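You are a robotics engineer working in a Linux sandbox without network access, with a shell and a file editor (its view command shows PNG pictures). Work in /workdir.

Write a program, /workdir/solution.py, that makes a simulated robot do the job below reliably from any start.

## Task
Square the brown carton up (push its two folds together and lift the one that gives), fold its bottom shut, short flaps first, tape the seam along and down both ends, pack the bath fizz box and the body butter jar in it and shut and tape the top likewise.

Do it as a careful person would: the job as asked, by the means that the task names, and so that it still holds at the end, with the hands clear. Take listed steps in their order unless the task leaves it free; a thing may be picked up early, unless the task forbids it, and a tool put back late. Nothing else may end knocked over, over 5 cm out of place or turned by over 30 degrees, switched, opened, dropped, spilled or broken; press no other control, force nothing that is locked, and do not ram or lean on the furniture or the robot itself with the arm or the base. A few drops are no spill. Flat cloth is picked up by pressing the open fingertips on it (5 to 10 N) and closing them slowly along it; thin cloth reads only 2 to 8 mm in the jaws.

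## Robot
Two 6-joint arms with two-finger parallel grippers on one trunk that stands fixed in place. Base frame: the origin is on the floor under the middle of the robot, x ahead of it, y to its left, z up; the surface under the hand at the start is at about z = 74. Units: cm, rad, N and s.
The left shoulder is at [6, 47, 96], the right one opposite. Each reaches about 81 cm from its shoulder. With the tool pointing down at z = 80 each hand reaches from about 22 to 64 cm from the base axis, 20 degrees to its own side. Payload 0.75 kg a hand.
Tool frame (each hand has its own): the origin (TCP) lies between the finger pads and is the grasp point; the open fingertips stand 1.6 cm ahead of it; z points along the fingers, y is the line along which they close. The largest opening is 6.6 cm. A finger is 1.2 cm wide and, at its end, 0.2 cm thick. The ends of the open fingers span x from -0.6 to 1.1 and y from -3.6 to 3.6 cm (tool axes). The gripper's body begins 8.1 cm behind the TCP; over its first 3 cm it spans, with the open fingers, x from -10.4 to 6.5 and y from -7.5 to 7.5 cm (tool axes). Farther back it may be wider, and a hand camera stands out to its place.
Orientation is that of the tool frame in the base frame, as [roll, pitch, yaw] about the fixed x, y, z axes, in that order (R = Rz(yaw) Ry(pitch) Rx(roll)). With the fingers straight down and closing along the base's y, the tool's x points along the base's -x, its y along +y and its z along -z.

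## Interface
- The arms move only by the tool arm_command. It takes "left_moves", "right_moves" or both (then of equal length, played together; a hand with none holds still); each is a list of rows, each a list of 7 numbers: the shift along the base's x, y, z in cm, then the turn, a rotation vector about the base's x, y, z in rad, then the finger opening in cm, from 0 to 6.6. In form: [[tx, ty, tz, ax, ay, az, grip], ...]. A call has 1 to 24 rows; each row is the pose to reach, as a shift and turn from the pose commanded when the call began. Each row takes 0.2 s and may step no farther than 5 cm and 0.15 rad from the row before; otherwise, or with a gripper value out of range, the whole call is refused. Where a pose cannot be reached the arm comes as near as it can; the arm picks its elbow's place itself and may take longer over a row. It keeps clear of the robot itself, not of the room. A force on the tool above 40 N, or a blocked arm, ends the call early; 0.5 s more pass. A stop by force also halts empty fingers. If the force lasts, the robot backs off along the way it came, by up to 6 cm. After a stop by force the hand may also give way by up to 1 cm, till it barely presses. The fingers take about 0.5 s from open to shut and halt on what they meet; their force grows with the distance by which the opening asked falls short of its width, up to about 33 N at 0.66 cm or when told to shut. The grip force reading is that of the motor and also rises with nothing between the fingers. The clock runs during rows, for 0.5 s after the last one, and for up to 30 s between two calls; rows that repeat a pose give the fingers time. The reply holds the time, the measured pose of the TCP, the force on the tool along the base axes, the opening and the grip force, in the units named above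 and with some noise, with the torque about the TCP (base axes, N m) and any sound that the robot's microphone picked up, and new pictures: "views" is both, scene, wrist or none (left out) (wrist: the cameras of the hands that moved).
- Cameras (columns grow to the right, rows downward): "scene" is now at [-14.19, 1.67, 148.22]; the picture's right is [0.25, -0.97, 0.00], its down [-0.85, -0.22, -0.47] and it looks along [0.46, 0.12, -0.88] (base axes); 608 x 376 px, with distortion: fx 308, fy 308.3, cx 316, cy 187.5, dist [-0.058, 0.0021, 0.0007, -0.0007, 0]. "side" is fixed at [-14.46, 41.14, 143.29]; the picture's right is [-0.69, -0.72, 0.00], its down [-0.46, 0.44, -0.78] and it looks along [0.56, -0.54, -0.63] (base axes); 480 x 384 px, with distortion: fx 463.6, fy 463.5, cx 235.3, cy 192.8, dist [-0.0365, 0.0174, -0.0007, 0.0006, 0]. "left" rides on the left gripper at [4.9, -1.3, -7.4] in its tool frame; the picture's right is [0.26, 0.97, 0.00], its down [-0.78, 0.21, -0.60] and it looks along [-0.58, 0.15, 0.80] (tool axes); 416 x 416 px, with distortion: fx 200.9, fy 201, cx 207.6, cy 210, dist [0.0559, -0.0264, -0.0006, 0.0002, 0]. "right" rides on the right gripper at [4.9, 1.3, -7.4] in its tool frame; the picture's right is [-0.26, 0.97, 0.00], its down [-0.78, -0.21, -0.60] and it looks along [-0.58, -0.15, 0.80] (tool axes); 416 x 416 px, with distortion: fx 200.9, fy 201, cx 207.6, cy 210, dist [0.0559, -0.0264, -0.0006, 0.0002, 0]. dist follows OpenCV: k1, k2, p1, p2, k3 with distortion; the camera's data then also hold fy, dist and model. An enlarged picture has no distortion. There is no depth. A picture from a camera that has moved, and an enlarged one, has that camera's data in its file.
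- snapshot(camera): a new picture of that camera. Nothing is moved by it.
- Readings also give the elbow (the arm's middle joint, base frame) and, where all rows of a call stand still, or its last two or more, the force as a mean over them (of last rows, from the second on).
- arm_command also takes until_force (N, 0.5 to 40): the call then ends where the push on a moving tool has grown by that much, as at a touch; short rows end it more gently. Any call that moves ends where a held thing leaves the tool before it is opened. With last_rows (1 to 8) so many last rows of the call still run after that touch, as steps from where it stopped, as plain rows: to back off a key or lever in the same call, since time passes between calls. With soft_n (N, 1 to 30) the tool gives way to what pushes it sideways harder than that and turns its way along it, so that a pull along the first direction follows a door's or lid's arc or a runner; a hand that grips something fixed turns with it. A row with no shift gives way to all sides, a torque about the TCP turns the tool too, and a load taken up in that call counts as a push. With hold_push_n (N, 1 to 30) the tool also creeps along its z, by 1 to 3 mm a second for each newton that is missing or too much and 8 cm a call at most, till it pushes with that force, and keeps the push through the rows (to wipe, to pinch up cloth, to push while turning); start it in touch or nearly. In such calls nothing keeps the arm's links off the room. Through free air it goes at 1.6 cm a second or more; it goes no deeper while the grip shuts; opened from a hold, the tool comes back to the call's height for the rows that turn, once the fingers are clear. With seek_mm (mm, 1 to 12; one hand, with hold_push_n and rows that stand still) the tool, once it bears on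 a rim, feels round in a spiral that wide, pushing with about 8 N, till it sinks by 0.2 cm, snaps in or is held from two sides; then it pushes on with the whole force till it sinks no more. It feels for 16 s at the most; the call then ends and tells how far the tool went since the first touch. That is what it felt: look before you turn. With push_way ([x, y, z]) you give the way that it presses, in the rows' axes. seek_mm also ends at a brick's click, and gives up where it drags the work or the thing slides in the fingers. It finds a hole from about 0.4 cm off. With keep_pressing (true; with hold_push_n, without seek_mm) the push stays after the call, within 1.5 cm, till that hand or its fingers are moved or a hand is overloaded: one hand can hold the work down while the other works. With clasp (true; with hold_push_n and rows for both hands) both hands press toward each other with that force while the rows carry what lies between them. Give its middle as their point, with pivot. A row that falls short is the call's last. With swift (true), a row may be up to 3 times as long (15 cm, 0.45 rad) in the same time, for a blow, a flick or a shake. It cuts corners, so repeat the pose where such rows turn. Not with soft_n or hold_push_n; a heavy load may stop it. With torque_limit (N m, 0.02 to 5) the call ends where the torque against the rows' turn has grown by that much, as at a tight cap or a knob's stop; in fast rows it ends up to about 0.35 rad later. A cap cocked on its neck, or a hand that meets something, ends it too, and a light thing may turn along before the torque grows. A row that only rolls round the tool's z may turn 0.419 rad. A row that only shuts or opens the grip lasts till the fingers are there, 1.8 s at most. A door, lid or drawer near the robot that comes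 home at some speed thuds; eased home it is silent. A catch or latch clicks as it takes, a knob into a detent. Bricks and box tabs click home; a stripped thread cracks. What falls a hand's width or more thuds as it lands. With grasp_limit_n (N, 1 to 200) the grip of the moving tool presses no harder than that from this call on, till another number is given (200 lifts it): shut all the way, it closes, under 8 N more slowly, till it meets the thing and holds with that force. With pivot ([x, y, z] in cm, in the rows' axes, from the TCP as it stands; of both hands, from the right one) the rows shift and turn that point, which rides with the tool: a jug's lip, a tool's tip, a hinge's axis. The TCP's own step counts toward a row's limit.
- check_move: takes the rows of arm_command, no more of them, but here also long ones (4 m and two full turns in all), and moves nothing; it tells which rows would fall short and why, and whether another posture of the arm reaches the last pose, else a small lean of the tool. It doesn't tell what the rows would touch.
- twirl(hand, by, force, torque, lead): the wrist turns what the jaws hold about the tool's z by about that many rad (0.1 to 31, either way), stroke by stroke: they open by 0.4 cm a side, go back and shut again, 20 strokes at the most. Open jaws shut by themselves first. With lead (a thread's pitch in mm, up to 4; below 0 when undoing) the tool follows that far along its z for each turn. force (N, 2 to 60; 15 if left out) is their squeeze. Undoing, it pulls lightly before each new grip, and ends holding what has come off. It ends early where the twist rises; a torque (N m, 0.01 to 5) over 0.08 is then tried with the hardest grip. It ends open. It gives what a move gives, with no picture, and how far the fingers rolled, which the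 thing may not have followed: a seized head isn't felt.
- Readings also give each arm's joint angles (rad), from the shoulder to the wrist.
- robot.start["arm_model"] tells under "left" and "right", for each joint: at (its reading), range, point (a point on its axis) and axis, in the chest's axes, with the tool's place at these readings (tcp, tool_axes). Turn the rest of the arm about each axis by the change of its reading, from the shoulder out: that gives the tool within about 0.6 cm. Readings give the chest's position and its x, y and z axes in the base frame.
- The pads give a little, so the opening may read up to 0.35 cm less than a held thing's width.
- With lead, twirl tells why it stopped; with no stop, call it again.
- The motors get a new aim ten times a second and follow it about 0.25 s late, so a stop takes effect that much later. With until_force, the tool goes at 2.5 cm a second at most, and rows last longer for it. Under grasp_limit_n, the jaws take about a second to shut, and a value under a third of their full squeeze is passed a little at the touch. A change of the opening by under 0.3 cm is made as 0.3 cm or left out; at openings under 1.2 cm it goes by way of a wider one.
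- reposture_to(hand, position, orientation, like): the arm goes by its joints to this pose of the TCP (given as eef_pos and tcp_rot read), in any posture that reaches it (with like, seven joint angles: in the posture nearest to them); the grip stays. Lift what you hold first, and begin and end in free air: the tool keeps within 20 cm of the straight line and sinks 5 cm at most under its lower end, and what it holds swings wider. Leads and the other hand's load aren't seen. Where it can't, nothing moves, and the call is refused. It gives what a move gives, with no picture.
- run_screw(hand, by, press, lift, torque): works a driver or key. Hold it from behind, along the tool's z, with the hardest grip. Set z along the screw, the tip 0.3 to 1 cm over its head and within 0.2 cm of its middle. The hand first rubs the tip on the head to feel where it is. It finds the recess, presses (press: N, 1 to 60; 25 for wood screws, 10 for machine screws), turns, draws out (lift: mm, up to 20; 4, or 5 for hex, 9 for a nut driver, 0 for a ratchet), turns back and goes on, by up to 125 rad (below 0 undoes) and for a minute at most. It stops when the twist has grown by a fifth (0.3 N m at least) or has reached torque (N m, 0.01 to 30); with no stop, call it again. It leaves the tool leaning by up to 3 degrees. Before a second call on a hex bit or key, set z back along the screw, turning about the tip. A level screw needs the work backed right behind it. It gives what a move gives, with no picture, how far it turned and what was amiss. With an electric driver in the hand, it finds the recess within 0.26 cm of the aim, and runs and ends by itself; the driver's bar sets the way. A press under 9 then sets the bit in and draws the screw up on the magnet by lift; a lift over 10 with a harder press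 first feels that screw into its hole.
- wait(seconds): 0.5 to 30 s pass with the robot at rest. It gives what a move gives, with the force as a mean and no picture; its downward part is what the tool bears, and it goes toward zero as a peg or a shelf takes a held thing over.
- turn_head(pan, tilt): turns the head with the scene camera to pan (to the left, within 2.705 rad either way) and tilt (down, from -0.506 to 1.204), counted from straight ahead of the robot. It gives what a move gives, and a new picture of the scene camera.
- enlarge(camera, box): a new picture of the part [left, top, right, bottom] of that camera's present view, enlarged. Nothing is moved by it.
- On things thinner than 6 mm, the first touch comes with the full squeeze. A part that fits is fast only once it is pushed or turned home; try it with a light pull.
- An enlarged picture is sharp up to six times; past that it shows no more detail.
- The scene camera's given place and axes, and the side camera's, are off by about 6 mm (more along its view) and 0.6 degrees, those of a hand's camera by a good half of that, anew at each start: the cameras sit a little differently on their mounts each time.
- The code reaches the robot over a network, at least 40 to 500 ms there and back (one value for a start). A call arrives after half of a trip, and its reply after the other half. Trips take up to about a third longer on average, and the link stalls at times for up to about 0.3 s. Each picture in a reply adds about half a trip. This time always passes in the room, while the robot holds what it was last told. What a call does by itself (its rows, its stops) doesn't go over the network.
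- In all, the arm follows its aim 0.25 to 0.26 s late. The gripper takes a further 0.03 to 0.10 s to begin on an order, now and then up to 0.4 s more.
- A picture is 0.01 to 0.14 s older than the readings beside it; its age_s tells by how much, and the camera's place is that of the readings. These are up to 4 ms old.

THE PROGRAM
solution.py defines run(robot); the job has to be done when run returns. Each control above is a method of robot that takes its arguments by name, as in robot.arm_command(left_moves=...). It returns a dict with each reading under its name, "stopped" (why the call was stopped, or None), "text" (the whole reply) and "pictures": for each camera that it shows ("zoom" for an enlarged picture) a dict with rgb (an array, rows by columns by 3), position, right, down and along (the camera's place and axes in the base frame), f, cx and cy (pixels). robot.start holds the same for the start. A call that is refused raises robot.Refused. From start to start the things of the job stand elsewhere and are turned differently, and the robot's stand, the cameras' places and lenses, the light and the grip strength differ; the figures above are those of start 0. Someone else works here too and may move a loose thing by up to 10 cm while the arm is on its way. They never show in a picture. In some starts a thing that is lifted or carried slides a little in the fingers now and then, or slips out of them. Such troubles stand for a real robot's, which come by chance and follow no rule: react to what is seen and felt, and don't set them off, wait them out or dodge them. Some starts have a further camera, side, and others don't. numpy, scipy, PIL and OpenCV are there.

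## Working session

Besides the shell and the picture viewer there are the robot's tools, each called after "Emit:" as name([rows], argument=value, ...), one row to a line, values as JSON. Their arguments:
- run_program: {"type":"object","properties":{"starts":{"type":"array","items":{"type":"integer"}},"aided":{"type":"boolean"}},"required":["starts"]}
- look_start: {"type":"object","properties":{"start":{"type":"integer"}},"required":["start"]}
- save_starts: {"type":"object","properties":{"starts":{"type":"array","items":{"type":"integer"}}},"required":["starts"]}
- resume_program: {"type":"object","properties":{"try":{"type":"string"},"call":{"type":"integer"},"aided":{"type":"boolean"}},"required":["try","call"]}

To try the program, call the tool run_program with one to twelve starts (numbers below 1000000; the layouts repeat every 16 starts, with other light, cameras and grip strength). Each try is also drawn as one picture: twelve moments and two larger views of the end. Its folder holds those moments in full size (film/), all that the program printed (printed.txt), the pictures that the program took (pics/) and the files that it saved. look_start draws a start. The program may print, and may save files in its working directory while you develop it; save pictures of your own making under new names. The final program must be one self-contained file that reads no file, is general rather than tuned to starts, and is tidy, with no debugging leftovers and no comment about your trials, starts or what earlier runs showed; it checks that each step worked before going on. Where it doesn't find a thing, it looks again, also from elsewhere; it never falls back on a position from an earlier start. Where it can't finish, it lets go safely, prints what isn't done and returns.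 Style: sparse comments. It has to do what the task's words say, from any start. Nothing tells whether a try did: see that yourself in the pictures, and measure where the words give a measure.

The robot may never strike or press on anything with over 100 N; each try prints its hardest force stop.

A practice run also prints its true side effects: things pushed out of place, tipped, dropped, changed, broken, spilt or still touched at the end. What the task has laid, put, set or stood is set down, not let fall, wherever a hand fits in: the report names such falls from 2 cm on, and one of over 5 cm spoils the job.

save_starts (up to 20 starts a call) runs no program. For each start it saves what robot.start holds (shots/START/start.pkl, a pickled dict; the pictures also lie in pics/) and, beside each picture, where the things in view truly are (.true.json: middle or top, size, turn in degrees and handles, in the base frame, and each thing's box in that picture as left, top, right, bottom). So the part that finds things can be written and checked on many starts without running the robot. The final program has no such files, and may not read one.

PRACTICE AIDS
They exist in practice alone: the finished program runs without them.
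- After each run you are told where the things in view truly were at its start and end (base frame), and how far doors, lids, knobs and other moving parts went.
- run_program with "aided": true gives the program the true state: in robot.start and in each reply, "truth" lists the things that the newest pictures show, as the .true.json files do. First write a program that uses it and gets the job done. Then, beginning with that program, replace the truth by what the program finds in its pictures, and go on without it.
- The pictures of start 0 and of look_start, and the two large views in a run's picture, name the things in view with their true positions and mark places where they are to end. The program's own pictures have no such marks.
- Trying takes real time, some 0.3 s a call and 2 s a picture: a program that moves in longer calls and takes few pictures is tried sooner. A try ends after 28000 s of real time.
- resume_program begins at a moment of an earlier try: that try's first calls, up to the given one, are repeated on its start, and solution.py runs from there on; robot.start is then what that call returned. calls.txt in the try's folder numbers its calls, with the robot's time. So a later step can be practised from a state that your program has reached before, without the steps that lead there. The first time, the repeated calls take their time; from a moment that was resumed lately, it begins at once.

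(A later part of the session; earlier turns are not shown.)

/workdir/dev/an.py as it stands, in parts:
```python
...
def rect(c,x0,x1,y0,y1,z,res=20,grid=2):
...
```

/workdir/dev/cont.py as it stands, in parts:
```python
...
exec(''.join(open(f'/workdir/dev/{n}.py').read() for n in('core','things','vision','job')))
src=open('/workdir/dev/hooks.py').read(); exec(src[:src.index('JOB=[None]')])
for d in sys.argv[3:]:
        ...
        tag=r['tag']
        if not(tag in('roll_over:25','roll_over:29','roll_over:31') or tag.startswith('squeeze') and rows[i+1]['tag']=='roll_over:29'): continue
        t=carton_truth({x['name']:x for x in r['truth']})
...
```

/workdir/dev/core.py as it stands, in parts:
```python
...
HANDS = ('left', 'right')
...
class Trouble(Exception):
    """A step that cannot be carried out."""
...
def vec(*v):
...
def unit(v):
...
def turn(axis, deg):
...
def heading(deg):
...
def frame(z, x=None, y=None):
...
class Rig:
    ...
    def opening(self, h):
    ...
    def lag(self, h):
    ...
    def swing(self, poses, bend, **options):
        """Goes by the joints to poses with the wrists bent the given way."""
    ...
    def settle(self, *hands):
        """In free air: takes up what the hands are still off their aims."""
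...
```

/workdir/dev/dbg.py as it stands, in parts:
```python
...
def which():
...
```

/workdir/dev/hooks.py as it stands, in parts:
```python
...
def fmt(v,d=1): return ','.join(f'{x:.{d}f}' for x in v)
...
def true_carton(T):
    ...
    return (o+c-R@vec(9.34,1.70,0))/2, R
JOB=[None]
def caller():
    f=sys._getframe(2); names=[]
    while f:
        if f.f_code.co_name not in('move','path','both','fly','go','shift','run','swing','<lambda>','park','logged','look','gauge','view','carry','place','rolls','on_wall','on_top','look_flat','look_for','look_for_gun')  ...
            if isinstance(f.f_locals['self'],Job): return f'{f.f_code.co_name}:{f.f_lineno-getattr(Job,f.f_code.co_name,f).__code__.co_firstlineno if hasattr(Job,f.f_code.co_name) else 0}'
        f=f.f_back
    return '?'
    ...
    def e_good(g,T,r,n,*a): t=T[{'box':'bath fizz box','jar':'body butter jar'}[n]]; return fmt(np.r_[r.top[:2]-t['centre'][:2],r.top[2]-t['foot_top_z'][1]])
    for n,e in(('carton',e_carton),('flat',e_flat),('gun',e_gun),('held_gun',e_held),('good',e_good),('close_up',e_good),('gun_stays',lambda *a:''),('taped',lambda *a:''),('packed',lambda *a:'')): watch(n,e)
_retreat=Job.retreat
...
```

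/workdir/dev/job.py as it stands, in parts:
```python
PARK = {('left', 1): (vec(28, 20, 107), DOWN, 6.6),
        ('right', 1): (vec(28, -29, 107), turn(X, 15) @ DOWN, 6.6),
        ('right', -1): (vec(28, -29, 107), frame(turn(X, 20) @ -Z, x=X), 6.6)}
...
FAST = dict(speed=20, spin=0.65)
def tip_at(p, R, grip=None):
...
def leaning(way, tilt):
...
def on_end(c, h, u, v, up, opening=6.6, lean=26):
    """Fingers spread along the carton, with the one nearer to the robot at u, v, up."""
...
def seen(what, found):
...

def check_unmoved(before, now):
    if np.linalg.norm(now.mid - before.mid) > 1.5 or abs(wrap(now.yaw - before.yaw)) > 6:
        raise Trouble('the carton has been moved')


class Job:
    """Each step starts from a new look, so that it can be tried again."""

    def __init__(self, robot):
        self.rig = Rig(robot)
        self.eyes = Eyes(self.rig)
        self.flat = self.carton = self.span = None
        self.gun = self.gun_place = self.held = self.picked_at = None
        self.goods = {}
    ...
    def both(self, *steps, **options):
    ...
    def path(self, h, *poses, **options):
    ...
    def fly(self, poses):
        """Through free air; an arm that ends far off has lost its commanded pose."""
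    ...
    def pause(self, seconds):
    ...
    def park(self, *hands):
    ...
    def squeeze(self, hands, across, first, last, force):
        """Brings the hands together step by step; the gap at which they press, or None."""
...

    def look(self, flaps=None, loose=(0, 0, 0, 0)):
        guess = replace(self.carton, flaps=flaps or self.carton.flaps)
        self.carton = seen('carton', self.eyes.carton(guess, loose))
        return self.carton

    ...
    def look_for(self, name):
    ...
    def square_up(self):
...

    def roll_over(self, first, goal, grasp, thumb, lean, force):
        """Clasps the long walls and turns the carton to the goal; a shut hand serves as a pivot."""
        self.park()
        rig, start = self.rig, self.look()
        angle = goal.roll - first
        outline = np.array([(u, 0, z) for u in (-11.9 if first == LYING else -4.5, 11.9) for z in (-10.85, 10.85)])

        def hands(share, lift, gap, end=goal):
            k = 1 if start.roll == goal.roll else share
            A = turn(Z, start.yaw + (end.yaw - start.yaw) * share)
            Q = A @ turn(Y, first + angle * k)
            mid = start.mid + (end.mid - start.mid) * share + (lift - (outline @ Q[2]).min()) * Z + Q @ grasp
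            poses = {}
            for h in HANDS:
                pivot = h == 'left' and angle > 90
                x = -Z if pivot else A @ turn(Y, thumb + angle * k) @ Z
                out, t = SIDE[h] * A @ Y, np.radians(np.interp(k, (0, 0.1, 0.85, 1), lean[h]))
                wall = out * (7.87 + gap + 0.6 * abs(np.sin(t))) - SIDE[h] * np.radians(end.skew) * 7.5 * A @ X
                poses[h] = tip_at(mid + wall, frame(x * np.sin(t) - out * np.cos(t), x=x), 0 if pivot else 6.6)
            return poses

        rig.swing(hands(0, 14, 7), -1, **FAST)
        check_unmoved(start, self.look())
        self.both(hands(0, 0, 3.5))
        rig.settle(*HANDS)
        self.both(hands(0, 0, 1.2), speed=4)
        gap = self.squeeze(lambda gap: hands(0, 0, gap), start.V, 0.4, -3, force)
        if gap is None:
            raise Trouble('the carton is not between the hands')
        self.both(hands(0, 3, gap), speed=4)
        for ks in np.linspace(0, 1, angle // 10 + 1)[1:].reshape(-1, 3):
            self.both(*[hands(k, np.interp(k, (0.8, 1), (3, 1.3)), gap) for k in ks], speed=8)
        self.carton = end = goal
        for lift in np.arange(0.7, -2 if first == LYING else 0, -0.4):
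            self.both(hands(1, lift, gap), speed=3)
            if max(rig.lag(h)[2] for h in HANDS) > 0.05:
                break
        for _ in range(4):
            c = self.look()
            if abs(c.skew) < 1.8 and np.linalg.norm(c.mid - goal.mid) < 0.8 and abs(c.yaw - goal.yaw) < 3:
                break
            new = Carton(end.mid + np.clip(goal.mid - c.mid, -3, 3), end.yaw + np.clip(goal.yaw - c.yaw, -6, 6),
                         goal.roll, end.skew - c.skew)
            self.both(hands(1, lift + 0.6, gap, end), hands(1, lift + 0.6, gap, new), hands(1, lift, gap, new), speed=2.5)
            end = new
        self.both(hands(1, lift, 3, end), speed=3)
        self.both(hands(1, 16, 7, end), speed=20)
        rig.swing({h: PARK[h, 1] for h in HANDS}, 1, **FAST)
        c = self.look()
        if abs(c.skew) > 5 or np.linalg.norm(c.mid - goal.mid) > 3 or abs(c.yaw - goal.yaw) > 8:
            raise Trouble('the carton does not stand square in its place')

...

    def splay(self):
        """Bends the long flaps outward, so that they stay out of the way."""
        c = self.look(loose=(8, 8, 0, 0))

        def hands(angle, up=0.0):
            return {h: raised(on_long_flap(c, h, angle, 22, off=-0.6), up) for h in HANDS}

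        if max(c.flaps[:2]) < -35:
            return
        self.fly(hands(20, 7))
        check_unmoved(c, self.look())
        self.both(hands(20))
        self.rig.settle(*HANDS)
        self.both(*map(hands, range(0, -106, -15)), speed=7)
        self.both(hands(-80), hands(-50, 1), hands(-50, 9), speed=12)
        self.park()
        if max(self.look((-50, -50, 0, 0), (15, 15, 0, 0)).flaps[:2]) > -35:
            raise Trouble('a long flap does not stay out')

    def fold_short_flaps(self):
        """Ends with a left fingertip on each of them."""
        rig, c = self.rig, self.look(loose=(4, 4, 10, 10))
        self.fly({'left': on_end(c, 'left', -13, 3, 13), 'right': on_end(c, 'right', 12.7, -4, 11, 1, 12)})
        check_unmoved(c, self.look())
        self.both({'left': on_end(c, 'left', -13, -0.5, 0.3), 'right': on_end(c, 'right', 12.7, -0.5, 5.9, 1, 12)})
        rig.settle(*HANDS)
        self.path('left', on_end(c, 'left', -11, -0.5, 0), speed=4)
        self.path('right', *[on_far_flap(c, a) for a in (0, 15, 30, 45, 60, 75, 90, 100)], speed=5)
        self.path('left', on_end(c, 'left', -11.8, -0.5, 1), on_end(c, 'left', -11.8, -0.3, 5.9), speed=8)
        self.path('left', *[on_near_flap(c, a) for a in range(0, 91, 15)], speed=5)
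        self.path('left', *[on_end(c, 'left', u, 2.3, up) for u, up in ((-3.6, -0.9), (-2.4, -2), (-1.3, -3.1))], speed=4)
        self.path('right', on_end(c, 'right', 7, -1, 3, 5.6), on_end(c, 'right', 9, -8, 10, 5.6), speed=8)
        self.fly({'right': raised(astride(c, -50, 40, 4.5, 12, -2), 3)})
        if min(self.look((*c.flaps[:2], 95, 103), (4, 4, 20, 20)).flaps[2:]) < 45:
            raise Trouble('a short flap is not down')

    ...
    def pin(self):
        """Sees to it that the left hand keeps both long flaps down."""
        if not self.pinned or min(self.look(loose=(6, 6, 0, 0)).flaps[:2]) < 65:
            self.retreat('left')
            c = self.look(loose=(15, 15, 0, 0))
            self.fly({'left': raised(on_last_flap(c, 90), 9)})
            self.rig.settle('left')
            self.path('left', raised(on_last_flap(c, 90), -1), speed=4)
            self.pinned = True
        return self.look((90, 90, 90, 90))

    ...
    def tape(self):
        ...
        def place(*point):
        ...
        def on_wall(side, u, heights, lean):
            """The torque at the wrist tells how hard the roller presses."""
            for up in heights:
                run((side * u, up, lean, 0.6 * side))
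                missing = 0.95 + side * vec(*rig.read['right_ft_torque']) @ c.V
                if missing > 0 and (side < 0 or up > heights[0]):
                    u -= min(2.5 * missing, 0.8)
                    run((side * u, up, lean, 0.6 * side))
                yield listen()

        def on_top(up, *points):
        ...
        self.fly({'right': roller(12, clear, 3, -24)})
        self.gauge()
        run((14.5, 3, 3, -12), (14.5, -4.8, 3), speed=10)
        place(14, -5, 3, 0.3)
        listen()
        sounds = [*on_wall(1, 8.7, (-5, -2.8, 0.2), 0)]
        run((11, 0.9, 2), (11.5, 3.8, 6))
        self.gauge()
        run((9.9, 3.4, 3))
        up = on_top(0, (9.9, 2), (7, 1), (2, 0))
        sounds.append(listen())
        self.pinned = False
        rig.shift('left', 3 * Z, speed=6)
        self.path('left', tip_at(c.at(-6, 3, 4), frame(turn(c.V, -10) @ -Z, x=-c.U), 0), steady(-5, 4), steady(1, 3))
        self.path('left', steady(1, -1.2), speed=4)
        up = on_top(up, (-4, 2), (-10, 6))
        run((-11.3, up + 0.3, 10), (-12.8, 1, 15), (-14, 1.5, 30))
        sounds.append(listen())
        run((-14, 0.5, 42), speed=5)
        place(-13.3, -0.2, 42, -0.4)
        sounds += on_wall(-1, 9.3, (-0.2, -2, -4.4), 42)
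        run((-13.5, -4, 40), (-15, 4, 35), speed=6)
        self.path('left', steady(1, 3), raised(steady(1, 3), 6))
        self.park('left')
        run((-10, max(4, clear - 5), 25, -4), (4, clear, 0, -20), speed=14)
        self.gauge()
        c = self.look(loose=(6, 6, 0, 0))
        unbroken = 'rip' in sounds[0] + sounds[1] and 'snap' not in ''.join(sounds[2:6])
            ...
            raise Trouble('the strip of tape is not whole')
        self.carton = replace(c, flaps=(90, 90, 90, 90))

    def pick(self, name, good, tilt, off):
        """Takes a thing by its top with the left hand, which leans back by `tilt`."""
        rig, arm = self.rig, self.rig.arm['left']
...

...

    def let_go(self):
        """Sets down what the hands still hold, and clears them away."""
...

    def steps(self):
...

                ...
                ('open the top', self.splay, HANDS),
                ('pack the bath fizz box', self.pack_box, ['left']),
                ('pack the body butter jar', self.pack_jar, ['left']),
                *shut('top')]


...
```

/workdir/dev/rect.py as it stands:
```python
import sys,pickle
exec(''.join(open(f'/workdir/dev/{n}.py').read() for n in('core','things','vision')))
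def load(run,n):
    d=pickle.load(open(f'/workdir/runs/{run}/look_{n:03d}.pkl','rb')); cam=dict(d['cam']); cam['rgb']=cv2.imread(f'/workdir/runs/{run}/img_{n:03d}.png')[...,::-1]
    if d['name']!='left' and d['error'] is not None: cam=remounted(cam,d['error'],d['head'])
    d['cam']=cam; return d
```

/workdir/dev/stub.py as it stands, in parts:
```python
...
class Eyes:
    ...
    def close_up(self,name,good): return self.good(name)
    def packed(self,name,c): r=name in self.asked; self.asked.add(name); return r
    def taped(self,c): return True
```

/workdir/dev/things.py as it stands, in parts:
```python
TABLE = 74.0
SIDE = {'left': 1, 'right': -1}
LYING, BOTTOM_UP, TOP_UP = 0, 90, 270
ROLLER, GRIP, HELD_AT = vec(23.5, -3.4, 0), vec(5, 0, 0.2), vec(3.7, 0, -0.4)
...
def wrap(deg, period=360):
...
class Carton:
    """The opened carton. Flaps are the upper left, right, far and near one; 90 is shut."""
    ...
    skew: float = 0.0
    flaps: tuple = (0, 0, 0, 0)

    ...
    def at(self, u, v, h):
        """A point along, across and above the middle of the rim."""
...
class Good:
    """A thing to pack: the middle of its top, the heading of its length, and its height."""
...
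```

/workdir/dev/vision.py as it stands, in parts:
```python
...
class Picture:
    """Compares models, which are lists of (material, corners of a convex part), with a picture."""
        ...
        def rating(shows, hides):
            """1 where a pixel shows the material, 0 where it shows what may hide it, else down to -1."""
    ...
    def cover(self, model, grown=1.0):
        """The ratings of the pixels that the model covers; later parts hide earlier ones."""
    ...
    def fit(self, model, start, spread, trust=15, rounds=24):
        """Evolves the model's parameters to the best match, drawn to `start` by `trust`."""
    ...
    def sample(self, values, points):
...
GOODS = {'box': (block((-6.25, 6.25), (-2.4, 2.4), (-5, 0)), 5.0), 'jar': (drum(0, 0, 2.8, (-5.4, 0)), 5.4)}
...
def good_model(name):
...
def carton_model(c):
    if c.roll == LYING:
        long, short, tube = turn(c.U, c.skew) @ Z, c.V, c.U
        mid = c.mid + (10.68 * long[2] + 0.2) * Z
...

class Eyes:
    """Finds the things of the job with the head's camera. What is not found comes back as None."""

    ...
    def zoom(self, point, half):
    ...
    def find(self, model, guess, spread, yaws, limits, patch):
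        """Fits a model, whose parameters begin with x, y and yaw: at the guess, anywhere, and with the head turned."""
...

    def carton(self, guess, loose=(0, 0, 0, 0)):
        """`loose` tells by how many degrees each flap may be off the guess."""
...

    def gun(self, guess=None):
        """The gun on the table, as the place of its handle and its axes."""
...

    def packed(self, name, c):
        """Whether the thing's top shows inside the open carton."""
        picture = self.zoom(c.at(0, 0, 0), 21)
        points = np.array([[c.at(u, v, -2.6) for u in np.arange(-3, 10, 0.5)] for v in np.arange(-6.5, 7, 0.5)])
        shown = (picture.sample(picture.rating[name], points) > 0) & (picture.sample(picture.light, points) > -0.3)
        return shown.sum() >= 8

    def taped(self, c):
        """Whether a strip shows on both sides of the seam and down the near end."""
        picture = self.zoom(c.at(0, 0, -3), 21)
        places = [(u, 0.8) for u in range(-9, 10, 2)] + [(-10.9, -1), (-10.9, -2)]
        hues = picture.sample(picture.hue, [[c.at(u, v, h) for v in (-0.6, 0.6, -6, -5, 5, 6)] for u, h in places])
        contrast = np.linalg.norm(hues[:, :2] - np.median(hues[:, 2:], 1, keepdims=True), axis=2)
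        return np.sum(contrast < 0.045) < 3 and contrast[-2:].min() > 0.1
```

View /workdir/pics/m.png

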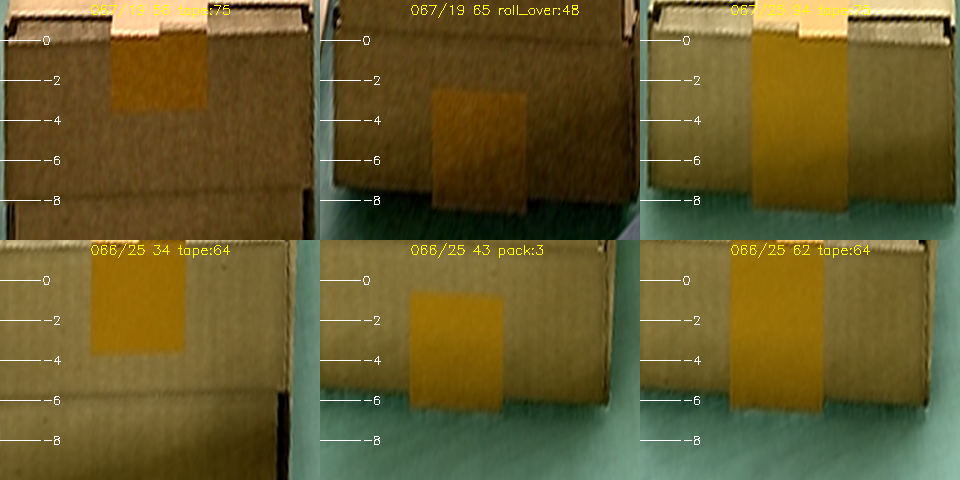

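```bash
cd /workdir && cp dev/job.py dev/job_067.py && cp dev/vision.py dev/vision_067.py && python3 - <<'EOF'
import re
def sub(path, old, new):
    s=open(path).read(); assert s.count(old)==1,(path,old[:60],s.count(old)); open(path,'w').write(s.replace(old,new))
T,V,J='dev/things.py','dev/vision.py','dev/job.py'
sub(T,"LYING, BOTTOM_UP, TOP_UP = 0, 90, 270","LYING, BOTTOM_UP, ON_END, TOP_UP = 0, 90, 180, 270\nOPEN, SHUT = (0, 0, 0, 0), (90, 90, 90, 90)")
sub(T,"flaps: tuple = (0, 0, 0, 0)","flaps: tuple = OPEN")
sub(V,"    if c.roll == LYING:\n","    if c.roll in (LYING, ON_END):\n")
sub(V,'''class Eyes:
''','''def carton_family(guess, loose=OPEN):
    """Cartons like the guess: how to make one from its parameters, their start and their spread."""
    def carton(x, y, yaw, skew, *flaps):
        return Carton(vec(x, y, TABLE), yaw, guess.roll, skew, flaps)

    soft = guess.roll != TOP_UP and guess.flaps[2] < 45
    return carton, vec(*guess.mid[:2], guess.yaw, guess.skew * soft, *guess.flaps), vec(1.5, 1.5, 6, 6 * soft, *loose)


class Eyes:
''')
s=open(V).read(); a=s.index("    def carton(self, guess, loose"); b=s.index("    def gun(self, guess=None)")
s=s[:a]+'''    def carton(self, guess, loose=OPEN):
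        """`loose` tells by how many degrees each flap may be off the guess."""
        carton, start, spread = carton_family(guess, loose)
        found = self.find(lambda *x: carton_model(carton(*x)), start, spread, (-60, -30, 0, 30, 60), (0.25, 0.13),
                          ('card', TABLE + 10, 4))
        return None if found is None else carton(*found)

    def stance(self, *guesses):
        """The carton, whichever of these ways it stands."""
        picture = self.zoom(guesses[0].mid + 9 * Z, 26)
        fits = [carton(*picture.fit(lambda *x: carton_model(carton(*x)), start, 2.5 * spread, 4))
                for carton, start, spread in map(carton_family, guesses)]
        fits.sort(key=lambda c: -picture.cover(carton_model(c)).sum())
        return self.carton(fits[0]) or self.carton(fits[1])

'''+s[b:]
open(V,'w').write(s)
EOF
cat > /tmp/st.py <<'EOF'
exec(open('/workdir/dev/rect.py').read())
src=open('/workdir/dev/hooks.py').read(); exec(src[:src.index('JOB=[None]')])
import glob
for run in sorted(os.listdir('/workdir/runs')):
  if not run.startswith('067'): continue
  for f in sorted(glob.glob(f'/workdir/runs/{run}/look_*.pkl')):
    d=pickle.load(open(f,'rb'))
    if d['tag'] not in('roll_over:3','roll_over:48') or d['name']!='zoom': continue
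    d=load(run,int(f[-7:-4])); t=true_carton(d['truth']); P=Picture(d['cam'],d['table']['scene']); early=d['read']['clock']<300
    mid=t.mid+(1.5,-1,0); gs=[Carton(mid,-14,r,0,OPEN if early else SHUT) for r in((LYING,BOTTOM_UP) if early else (ON_END,BOTTOM_UP))]
    fits=[c(*P.fit(lambda *x: carton_model(c(*x)),s,2.5*sp,4)) for c,s,sp in map(carton_family,gs)]
    sc=[P.cover(carton_model(c)).sum() for c in fits]; b=fits[int(np.argmax(sc))]; out=f"{run[9:]} {d['tag'][10:]} true {t.roll} got {b.roll} ratio {min(sc)/max(sc):.2f} err {fmt(np.r_[(b.mid-t.mid)[:2],b.yaw-t.yaw,abs(b.skew)-abs(t.skew)],0)}"
    if not early:
        c=fits[1]; places=[(u,0.8) for u in range(-9,10,2)]+[(-10.9,-1),(-10.9,-2)]
        hues=P.sample(P.hue,[[c.at(u,v,h) for v in(-0.6,0.6,-6,-5,5,6)] for u,h in places]); con=np.linalg.norm(hues[:,:2]-np.median(hues[:,2:],1,keepdims=True),axis=2)
        out+=f" top<.045:{np.sum(con[:10]<0.045)} near {con[-2:].min():.2f}"
    print(out)
EOF
python3 /tmp/st.py
```

```text
16 3 true 0 got 0 ratio 0.91 err 0,-0,0,-1
16 3 true 0 got 0 ratio 0.88 err 0,-0,0,-2
16 48 true 0 got 0 ratio 0.87 err 0,-0,3,-2
16 3 true 0 got 0 ratio 0.87 err 0,-0,3,-2
16 3 true 0 got 0 ratio 0.87 err 0,-0,2,-2
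17 3 true 0 got 0 ratio 0.85 err 0,0,-0,0
17 48 true 90 got 90 ratio 0.90 err 0,0,0,1
17 3 true 90 got 90 ratio 0.93 err 0,-0,-0,-1 top<.045:0 near 1.55
17 48 true 270 got 90 ratio 0.94 err 0,-0,1,-1 top<.045:3 near 0.01
19 3 true 0 got 0 ratio 0.88 err 0,0,-0,0
19 48 true 90 got 90 ratio 0.89 err 0,0,0,1
19 3 true 90 got 90 ratio 0.89 err 0,0,0,1
19 48 true 90 got 90 ratio 0.91 err 0,0,-0,-1
19 3 true 90 got 90 ratio 0.94 err 0,0,-0,-1 top<.045:0 near 1.16
19 48 true 270 got 90 ratio 0.90 err -0,0,-0,-1 top<.045:1 near 0.01
19 3 true 270 got 90 ratio 0.91 err 0,0,-0,-1 top<.045:1 near 0.02
19 48 true 270 got 90 ratio 0.90 err 0,0,-0,-1 top<.045:1 near 0.03
19 3 true 270 got 90 ratio 0.90 err -0,0,-0,-1 top<.045:2 near 0.02
19 3 true 270 got 90 ratio 0.92 err -0,0,-0,-1 top<.045:1 near 0.01
19 48 true 270 got 90 ratio 0.90 err -0,0,0,-1 top<.045:2 near 0.01
25 3 true 0 got 0 ratio 0.92 err 0,0,-0,0
25 48 true 90 got 90 ratio 0.87 err 0,0,-0,1
25 3 true 90 got 90 ratio 0.93 err -0,0,0,-2 top<.045:0 near 1.56
25 48 true 270 got 90 ratio 0.94 err 0,-0,1,-2 top<.045:1 near 0.02
26 3 true 0 got 0 ratio 0.88 err -0,0,0,0
26 48 true 90 got 90 ratio 0.88 err -0,-0,0,-0
26 3 true 90 got 90 ratio 0.92 err -0,-0,0,-1 top<.045:0 near 1.56
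26 48 true 270 got 90 ratio 0.94 err -0,-0,1,-1 top<.045:9 near 0.01
28 3 true 0 got 0 ratio 0.89 err 0,0,0,-1
28 48 true 90 got 90 ratio 0.87 err -0,0,0,0
28 3 true 90 got 90 ratio 0.93 err 0,-0,-0,-3 top<.045:0 near 1.48
28 48 true 270 got 90 ratio 0.94 err -0,0,1,-3 top<.045:2 near 0.00
28 3 true 270 got 90 ratio 0.94 err 0,0,1,-3 top<.045:1 near 0.00
28 48 true 270 got 90 ratio 0.92 err -0,0,1,-3 top<.045:8 near 0.00
```

```bash
cd /workdir && python3 - <<'EOF'
def sub(path, old, new):
    s=open(path).read(); assert s.count(old)==1,(path,old[:60],s.count(old)); open(path,'w').write(s.replace(old,new))
def between(path, a, b, new):
    s=open(path).read(); i=s.index(a); j=s.index(b,i); open(path,'w').write(s[:i]+new+s[j:])
V,J='dev/vision.py','dev/job.py'
between(J,"    def roll_over(","    def splay(",'''    def roll_over(self, first, goal, grasp, thumb, lean, force):
        """Clasps the long walls and turns the carton to the goal; a shut hand serves as a pivot."""
        rig, start = self.rig, self.carton
        angle, soft = goal.roll - first, first == LYING
        outline = np.array([(u, 0, z) for u in (-11.9 if soft else -4.5, 11.9) for z in (-10.85, 10.85)])
        wide = 8 * np.tan(np.radians(min(abs(start.skew), 35))) * (start.roll == LYING)

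        def hands(share, lift, gap, end=goal):
            k = np.interp(share, (0, 1), ((start.roll - first) / angle, 1))
            A = turn(Z, start.yaw + (end.yaw - start.yaw) * share)
            Q = A @ turn(Y, first + angle * k)
            mid = start.mid + (end.mid - start.mid) * share + (lift - (outline @ Q[2]).min()) * Z + Q @ grasp
            poses = {}
            for h in HANDS:
                pivot = h == 'left' and not soft
                x = -Z if pivot else A @ turn(Y, thumb + angle * k) @ Z
                out, t = SIDE[h] * A @ Y, np.radians(np.interp(k, (0, 0.1, 0.85, 1), lean[h]))
                wall = out * (7.87 + gap + 0.6 * abs(np.sin(t))) - SIDE[h] * np.radians(end.skew) * 7.5 * A @ X
                poses[h] = tip_at(mid + wall, frame(x * np.sin(t) - out * np.cos(t), x=x), 0 if pivot else 6.6)
            return poses

        rig.swing(hands(0, 14, 7), -1, **FAST)
        check_unmoved(start, self.look())
        self.both(hands(0, 0, 3.5 + wide / 2))
        rig.settle(*HANDS)
        self.both(hands(0, 0, 1.2), speed=4)
        gap = self.squeeze(lambda gap: hands(0, 0, gap), start.V, 0.4, -3, force)
        if gap is None:
            raise Trouble('the carton is not between the hands')
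        pinch = self.pinch(start.V)
        self.both(hands(0, 3, gap), speed=4)
        for ks in np.linspace(0, 1, angle // 10 + 1)[1:].reshape(-1, 3):
            gap -= np.clip((pinch - self.pinch(start.V)) / 2, 0, 0.2) * soft
            self.both(*[hands(k, np.interp(k, (0.8, 1), (3, 1.3)), gap) for k in ks], speed=8)
        self.carton = end = goal
        for lift in np.arange(0.7, -2.5 if soft else 0, -0.4):
            self.both(hands(1, lift, gap), speed=3)
            if max(rig.lag(h)[2] for h in HANDS) > 0.05:
                break
        for _ in range(3 * soft):
            c = self.eyes.carton(self.carton)
            if c is None or stands(c, goal, 0.8, 3, 1.8) or not stands(c, goal, 5, 14, 22):
                break
            new = Carton(end.mid + np.clip(goal.mid - c.mid, -3, 3), end.yaw + np.clip(goal.yaw - c.yaw, -6, 6),
                         goal.roll, end.skew - c.skew)
            self.both(hands(1, lift + 0.6, gap, end), hands(1, lift + 0.6, gap, new), hands(1, lift, gap, new), speed=2.5)
            end = new
        self.both(hands(1, lift, 3, end), speed=3)
        self.both(hands(1, 16, 7, end), speed=20)
        rig.swing({h: PARK[h, 1] for h in HANDS}, 1, **FAST)

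    def stand_up(self):
        def stance():
            c = self.carton
            self.carton = c and self.eyes.stance(replace(c, roll=LYING), replace(c, roll=BOTTOM_UP))
            return self.carton

        goal = Carton(vec(32.5, -6, TABLE), -14, BOTTOM_UP)
        if not stance():
            self.square_up()
        self.roll_over(LYING, goal, vec(-2, 0, 3.5), 90, {'left': (0, 0, 0, 0), 'right': (0, 0, 0, 0)}, 15)
        if not stands(seen('carton', stance()), goal, 3, 8, 5):
            raise Trouble('the carton does not stand square in its place')

    def turn_over(self):
        def stance():
            """Its outline is the same either way up; the tape tells which."""
            guesses = [replace(self.carton, roll=roll, flaps=SHUT) for roll in (BOTTOM_UP, ON_END)]
            c = seen('carton', self.eyes.stance(*guesses))
            self.carton = c if c.roll == ON_END or self.eyes.taped(c) else replace(c, roll=TOP_UP, flaps=OPEN)
            return self.carton

        goal = Carton(vec(36.5, np.clip(self.span[1] - 14, -6, -4), TABLE), -18, TOP_UP)
        stance()
        self.roll_over(BOTTOM_UP, goal, vec(1, 0, 0), 17, {'left': (30, 25, 25, 48), 'right': (-12, -9, 15, 20)}, 19)
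        if not stands(stance(), goal, 3.8, 9, 5):
            raise Trouble('the carton does not stand top up in its place')

''')
between(J,"def check_unmoved","class Job:",'''def check_unmoved(before, now):
    if np.linalg.norm(now.mid - before.mid) > 1.5 or abs(wrap(now.yaw - before.yaw)) > 6:
        raise Trouble('the carton has been moved')


def stands(c, goal, distance, yaw, skew):
    return (c.roll == goal.roll and np.linalg.norm(c.mid - goal.mid) < distance
            and abs(c.yaw - goal.yaw) < yaw and abs(c.skew) < skew)


''')
sub(J,"    def look(self, flaps=None, loose=(0, 0, 0, 0)):","    def look(self, flaps=None, loose=OPEN):")
sub(J,"return self.look((90, 90, 90, 90))","return self.look(SHUT)")
sub(J,"replace(c, flaps=(90, 90, 90, 90))","replace(c, flaps=SHUT)")
sub(J,'''    def fold_short_flaps(self):
''','''    def make_room(self):
        """Pushes the carton away, till the gun fits in between it and the robot."""
        for _ in range(3):
            c = self.look(loose=(4, 4, 4, 4))
            short = 37 - c.mid[0]
            if short < 1:
                return
            self.fly({'left': on_end(c, 'left', -13, 3, 13)})
            self.path('left', on_end(c, 'left', -13, 0, -1.5))
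            self.rig.settle('left')
            self.path('left', on_end(c, 'left', min(short, 4) - 11, 0, -1.5), speed=3)
            self.path('left', on_end(c, 'left', min(short, 4) - 13, 0, -1), on_end(c, 'left', -12, 3, 13))
            self.park('left')
        raise Trouble('the carton does not slide')

    def fold_short_flaps(self):
''')
sub(J,'''                ('pack the body butter jar', self.pack_jar, ['left']),
''','''                ('pack the body butter jar', self.pack_jar, ['left']),
                ('fold the top shut', self.make_room, ['left']),
''')
sub(J,'''                run((side * u, up, lean, 0.6 * side))
                missing''','''                if rig.lag('right')[2] < 1.2:
                    run((side * u, up, lean, 0.6 * side))
                missing''')
sub(J,'''        run((9.9, 3.4, 3))
        up = on_top(0, (9.9, 2), (7, 1), (2, 0))''','''        run((8.8, 3.4, 3))
        up = on_top(0, (8.8, 2), (6, 1), (2, 0))''')
sub(J,'''        run((-14, 0.5, 42), speed=5)
        place(-13.3, -0.2, 42, -0.4)
        sounds += on_wall(-1, 9.3, (-0.2, -2, -4.4), 42)
        run((-13.5, -4, 40), (-15, 4, 35), speed=6)''','''        run((-14, 0.5, 60), speed=5)
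        place(-13.3, 0, 60, -0.4)
        sounds += on_wall(-1, 9.3, (0, -1.6, -3.1), 60)
        run((-13.5, -2.5, 57), (-15, 4, 45), speed=6)''')
between(J,"    def pick(self","    def let_go(",'''    def pick(self, name, good, tilt, off, force):
        """Takes a thing by its top with the left hand, which leans back by `tilt`."""
        rig, arm = self.rig, self.rig.arm['left']
        away = unit((good.top - arm.shoulder) * (1, 1, 0))
        way = turn(Z, 60) @ away if name == 'jar' else heading(good.yaw) * np.sign(heading(good.yaw) @ away)
        behind = 2.5 * way * (name == 'jar')
        p = good.top - 0.6 * Z + off * way
        self.fly({'left': (vec(*p[:2], 97), leaning(way, tilt), 6.6)})
        self.path('left', (p + 4 * Z - behind, None, None))
        rig.settle('left')
        error = seen(name, self.eyes.close_up(name, good)).top - good.top
        p += error - way * (error @ way) * (name == 'box') - error[2] / 2 * Z
        self.path('left', (p + 3.5 * Z - behind, None, None), speed=4)
        rig.settle('left')
        self.path('left', (p - behind, None, None), (p, None, None), speed=4)
        self.path('left', (None, None, 0), grasp_limit_n=force)
        self.pause(0.5)
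        if rig.opening('left') < 4:
            raise Trouble(f'the {name} is not in the hand')
        arm.load, self.picked_at = (1.5, np.zeros(3)), (p, arm.R, 0)
        self.path('left', (vec(*p[:2], 97), None, None), speed=10)

    def release(self):
        self.rig.arm['left'].load = None
        self.path('left', (None, None, min(6.6, self.rig.opening('left') + 1)), grasp_limit_n=200)

    def pack(self, name, tilt, off, force, u, v, slide):
        rig, c = self.rig, self.look(loose=(4, 4, 4, 4))

        def inside(du, dv, up):
            return c.at(u + off + du, v + dv, up - 8.3 + self.goods[name].height), leaning(c.U, tilt), None

        def in_place(good):
            """The box has to leave room for the jar."""
            return good and (name == 'jar' or (good.top - c.mid) @ (c.U + 0.7 * c.V) < -3.2)

        if not rig.arm['left'].load:
            good = self.eyes.packed(name, c)
            if in_place(good):
                return
            self.pick(name, good or self.look_for(name), tilt, off, force)
        self.path('left', inside(0, 4 - v, 18))
        rig.settle('left')
        c = self.look()
        self.path('left', inside(0, 0, 6), speed=8)
        self.path('left', inside(0, 0, 0.3), inside(slide, 0, 0), speed=4)
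        self.release()
        self.path('left', inside(0, 0, 6), speed=6)
        self.path('left', inside(-1, 4 - v, 16))
        self.park('left')
        c = self.look()
        if not in_place(self.eyes.packed(name, c)):
            raise Trouble(f'the {name} is not in its place in the carton')

    def pack_box(self):
        self.pack('box', 12, 0.8, 20, -2.4, -2.2, -0.8)

    def pack_jar(self):
        self.pack('jar', 30, 0, 13, 6.5, 2, 0.3)

''')
between(V,"    def packed(","    def taped(",'''    def packed(self, name, c):
        """The thing where it shows inside the open carton."""
        picture, height = self.zoom(c.at(0, 0, 0), 21), GOODS[name][1]
        points = np.array([[c.at(u, v, -2.6) for u in np.arange(-3, 10, 0.5)] for v in np.arange(-6.5, 7, 0.5)])
        shown = (picture.sample(picture.rating[name], points) > 0) & (picture.sample(picture.light, points) > -0.3)
        if shown.sum() < 8:
            return None
        walls = [(None, corners) for _, corners in carton_model(c)[2:4] + carton_model(c)[6:8]]
        start = points[shown].mean(0) - 3 * c.U * (name == 'box')
        x, y, yaw, top = picture.fit(lambda *x: good_model(name)(*x) + walls,
                                     vec(*start[:2], c.yaw, TABLE + 0.7 + height), (1.5, 1, 4, 0), 5)
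        return Good(vec(x, y, top), yaw, height)

''')
H='dev/hooks.py'
sub(H,"('packed',lambda *a:'')","('packed',e_good)")
sub(H,"(('carton',e_carton),","(('carton',e_carton),('stance',e_carton),")
sub(H,"'look_for_gun')","'look_for_gun','stance')")
EOF
cat > /tmp/pk.py <<'EOF'
exec(open('/workdir/dev/rect.py').read())
src=open('/workdir/dev/hooks.py').read(); exec(src[:src.index('JOB=[None]')])
import glob,sys
for run in sorted(os.listdir('/workdir/runs')):
  if not run.startswith(sys.argv[1]): continue
  for f in sorted(glob.glob(f'/workdir/runs/{run}/look_*.pkl')):
    d=pickle.load(open(f,'rb'))
    if d['kind']!='packed': continue
    d=load(run,int(f[-7:-4])); name=d['args'][0]; c=Carton(**d['args'][1][1]); E=Eyes(None); E.zoom=lambda *a:Picture(d['cam'],d['table']['scene'])
    g=E.packed(name,c); t=d['truth'].get({'box':'bath fizz box','jar':'body butter jar'}[name]); F=np.column_stack([c.U,c.V])
    if g: print(run[9:],d['tag'],name,'est',fmt((g.top-c.mid)@F),f'{g.yaw-c.yaw:.0f}','true',t and fmt((vec(*t['centre'])-c.mid)@F),t and f"{wrap(t['yaw']-c.yaw,180):.0f} tilt {t['tilt']}")
EOF
python3 /tmp/pk.py 067; cat dev/stub.py
```

```text
17 pack:22 box est -3.0,-1.8 -2 true -3.1,-1.9 -2 tilt 0
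17 pack:22 jar est 8.3,1.3 -1 true 7.4,1.3 43 tilt 0
25 pack:22 box est -3.2,-2.2 -1 true -3.2,-2.2 -1 tilt 0
25 pack:22 jar est 7.4,2.1 -0 true 6.0,1.6 65 tilt 0
26 pack:22 box est -0.9,-1.3 4 true -0.9,-1.2 6 tilt 0
26 pack:22 jar est 6.7,2.1 -0 true 6.6,2.0 87 tilt 90
28 pack:22 box est -1.1,-2.0 2 true -1.1,-2.1 2 tilt 0
28 pack:22 jar est 7.5,2.2 -0 true 7.3,2.0 87 tilt 90


import os
JIT=(lambda v:(vec(v[0],v[1],0),v[2]))([float(x) for x in os.environ.get('JIT','0,0,0').split(',')])
class Eyes:
    def __init__(self,rig): self.rig=rig; self.was=None; self.asked=set()
    def calibrate(self): self.start=truth(self.rig); self.moved=None
    def flat(self,guess=None):
        t=self.start['brown carton']; return Flat(*self.moved) if self.moved else Flat(vec(*t['centre'][:2],TABLE)+7.5*heading(t['yaw']),t['yaw'])
    def carton(self,guess,loose=None):
        new=guess.roll!=self.was; self.was=guess.roll; return replace(guess,skew=0,mid=guess.mid+JIT[0]*new,yaw=guess.yaw+JIT[1]*new)
    def gun(self,guess=None): t=self.start['red tape gun']; return vec(*t['handles'][0]),turn(Z,t['yaw'])
    def gun_stays(self,gun): return True
    def held_gun(self,p,R): return -TIPPED@HELD_AT,TIPPED
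    def good(self,name,guess=None):
        t=self.start[{'box':'bath fizz box','jar':'body butter jar'}[name]]; return Good(vec(*t['centre'][:2],t['foot_top_z'][1]),t['yaw'],t['size'][2])
    def close_up(self,name,good): return self.good(name)
    def packed(self,name,c): r=name in self.asked; self.asked.add(name); return r
    def taped(self,c): return True
```

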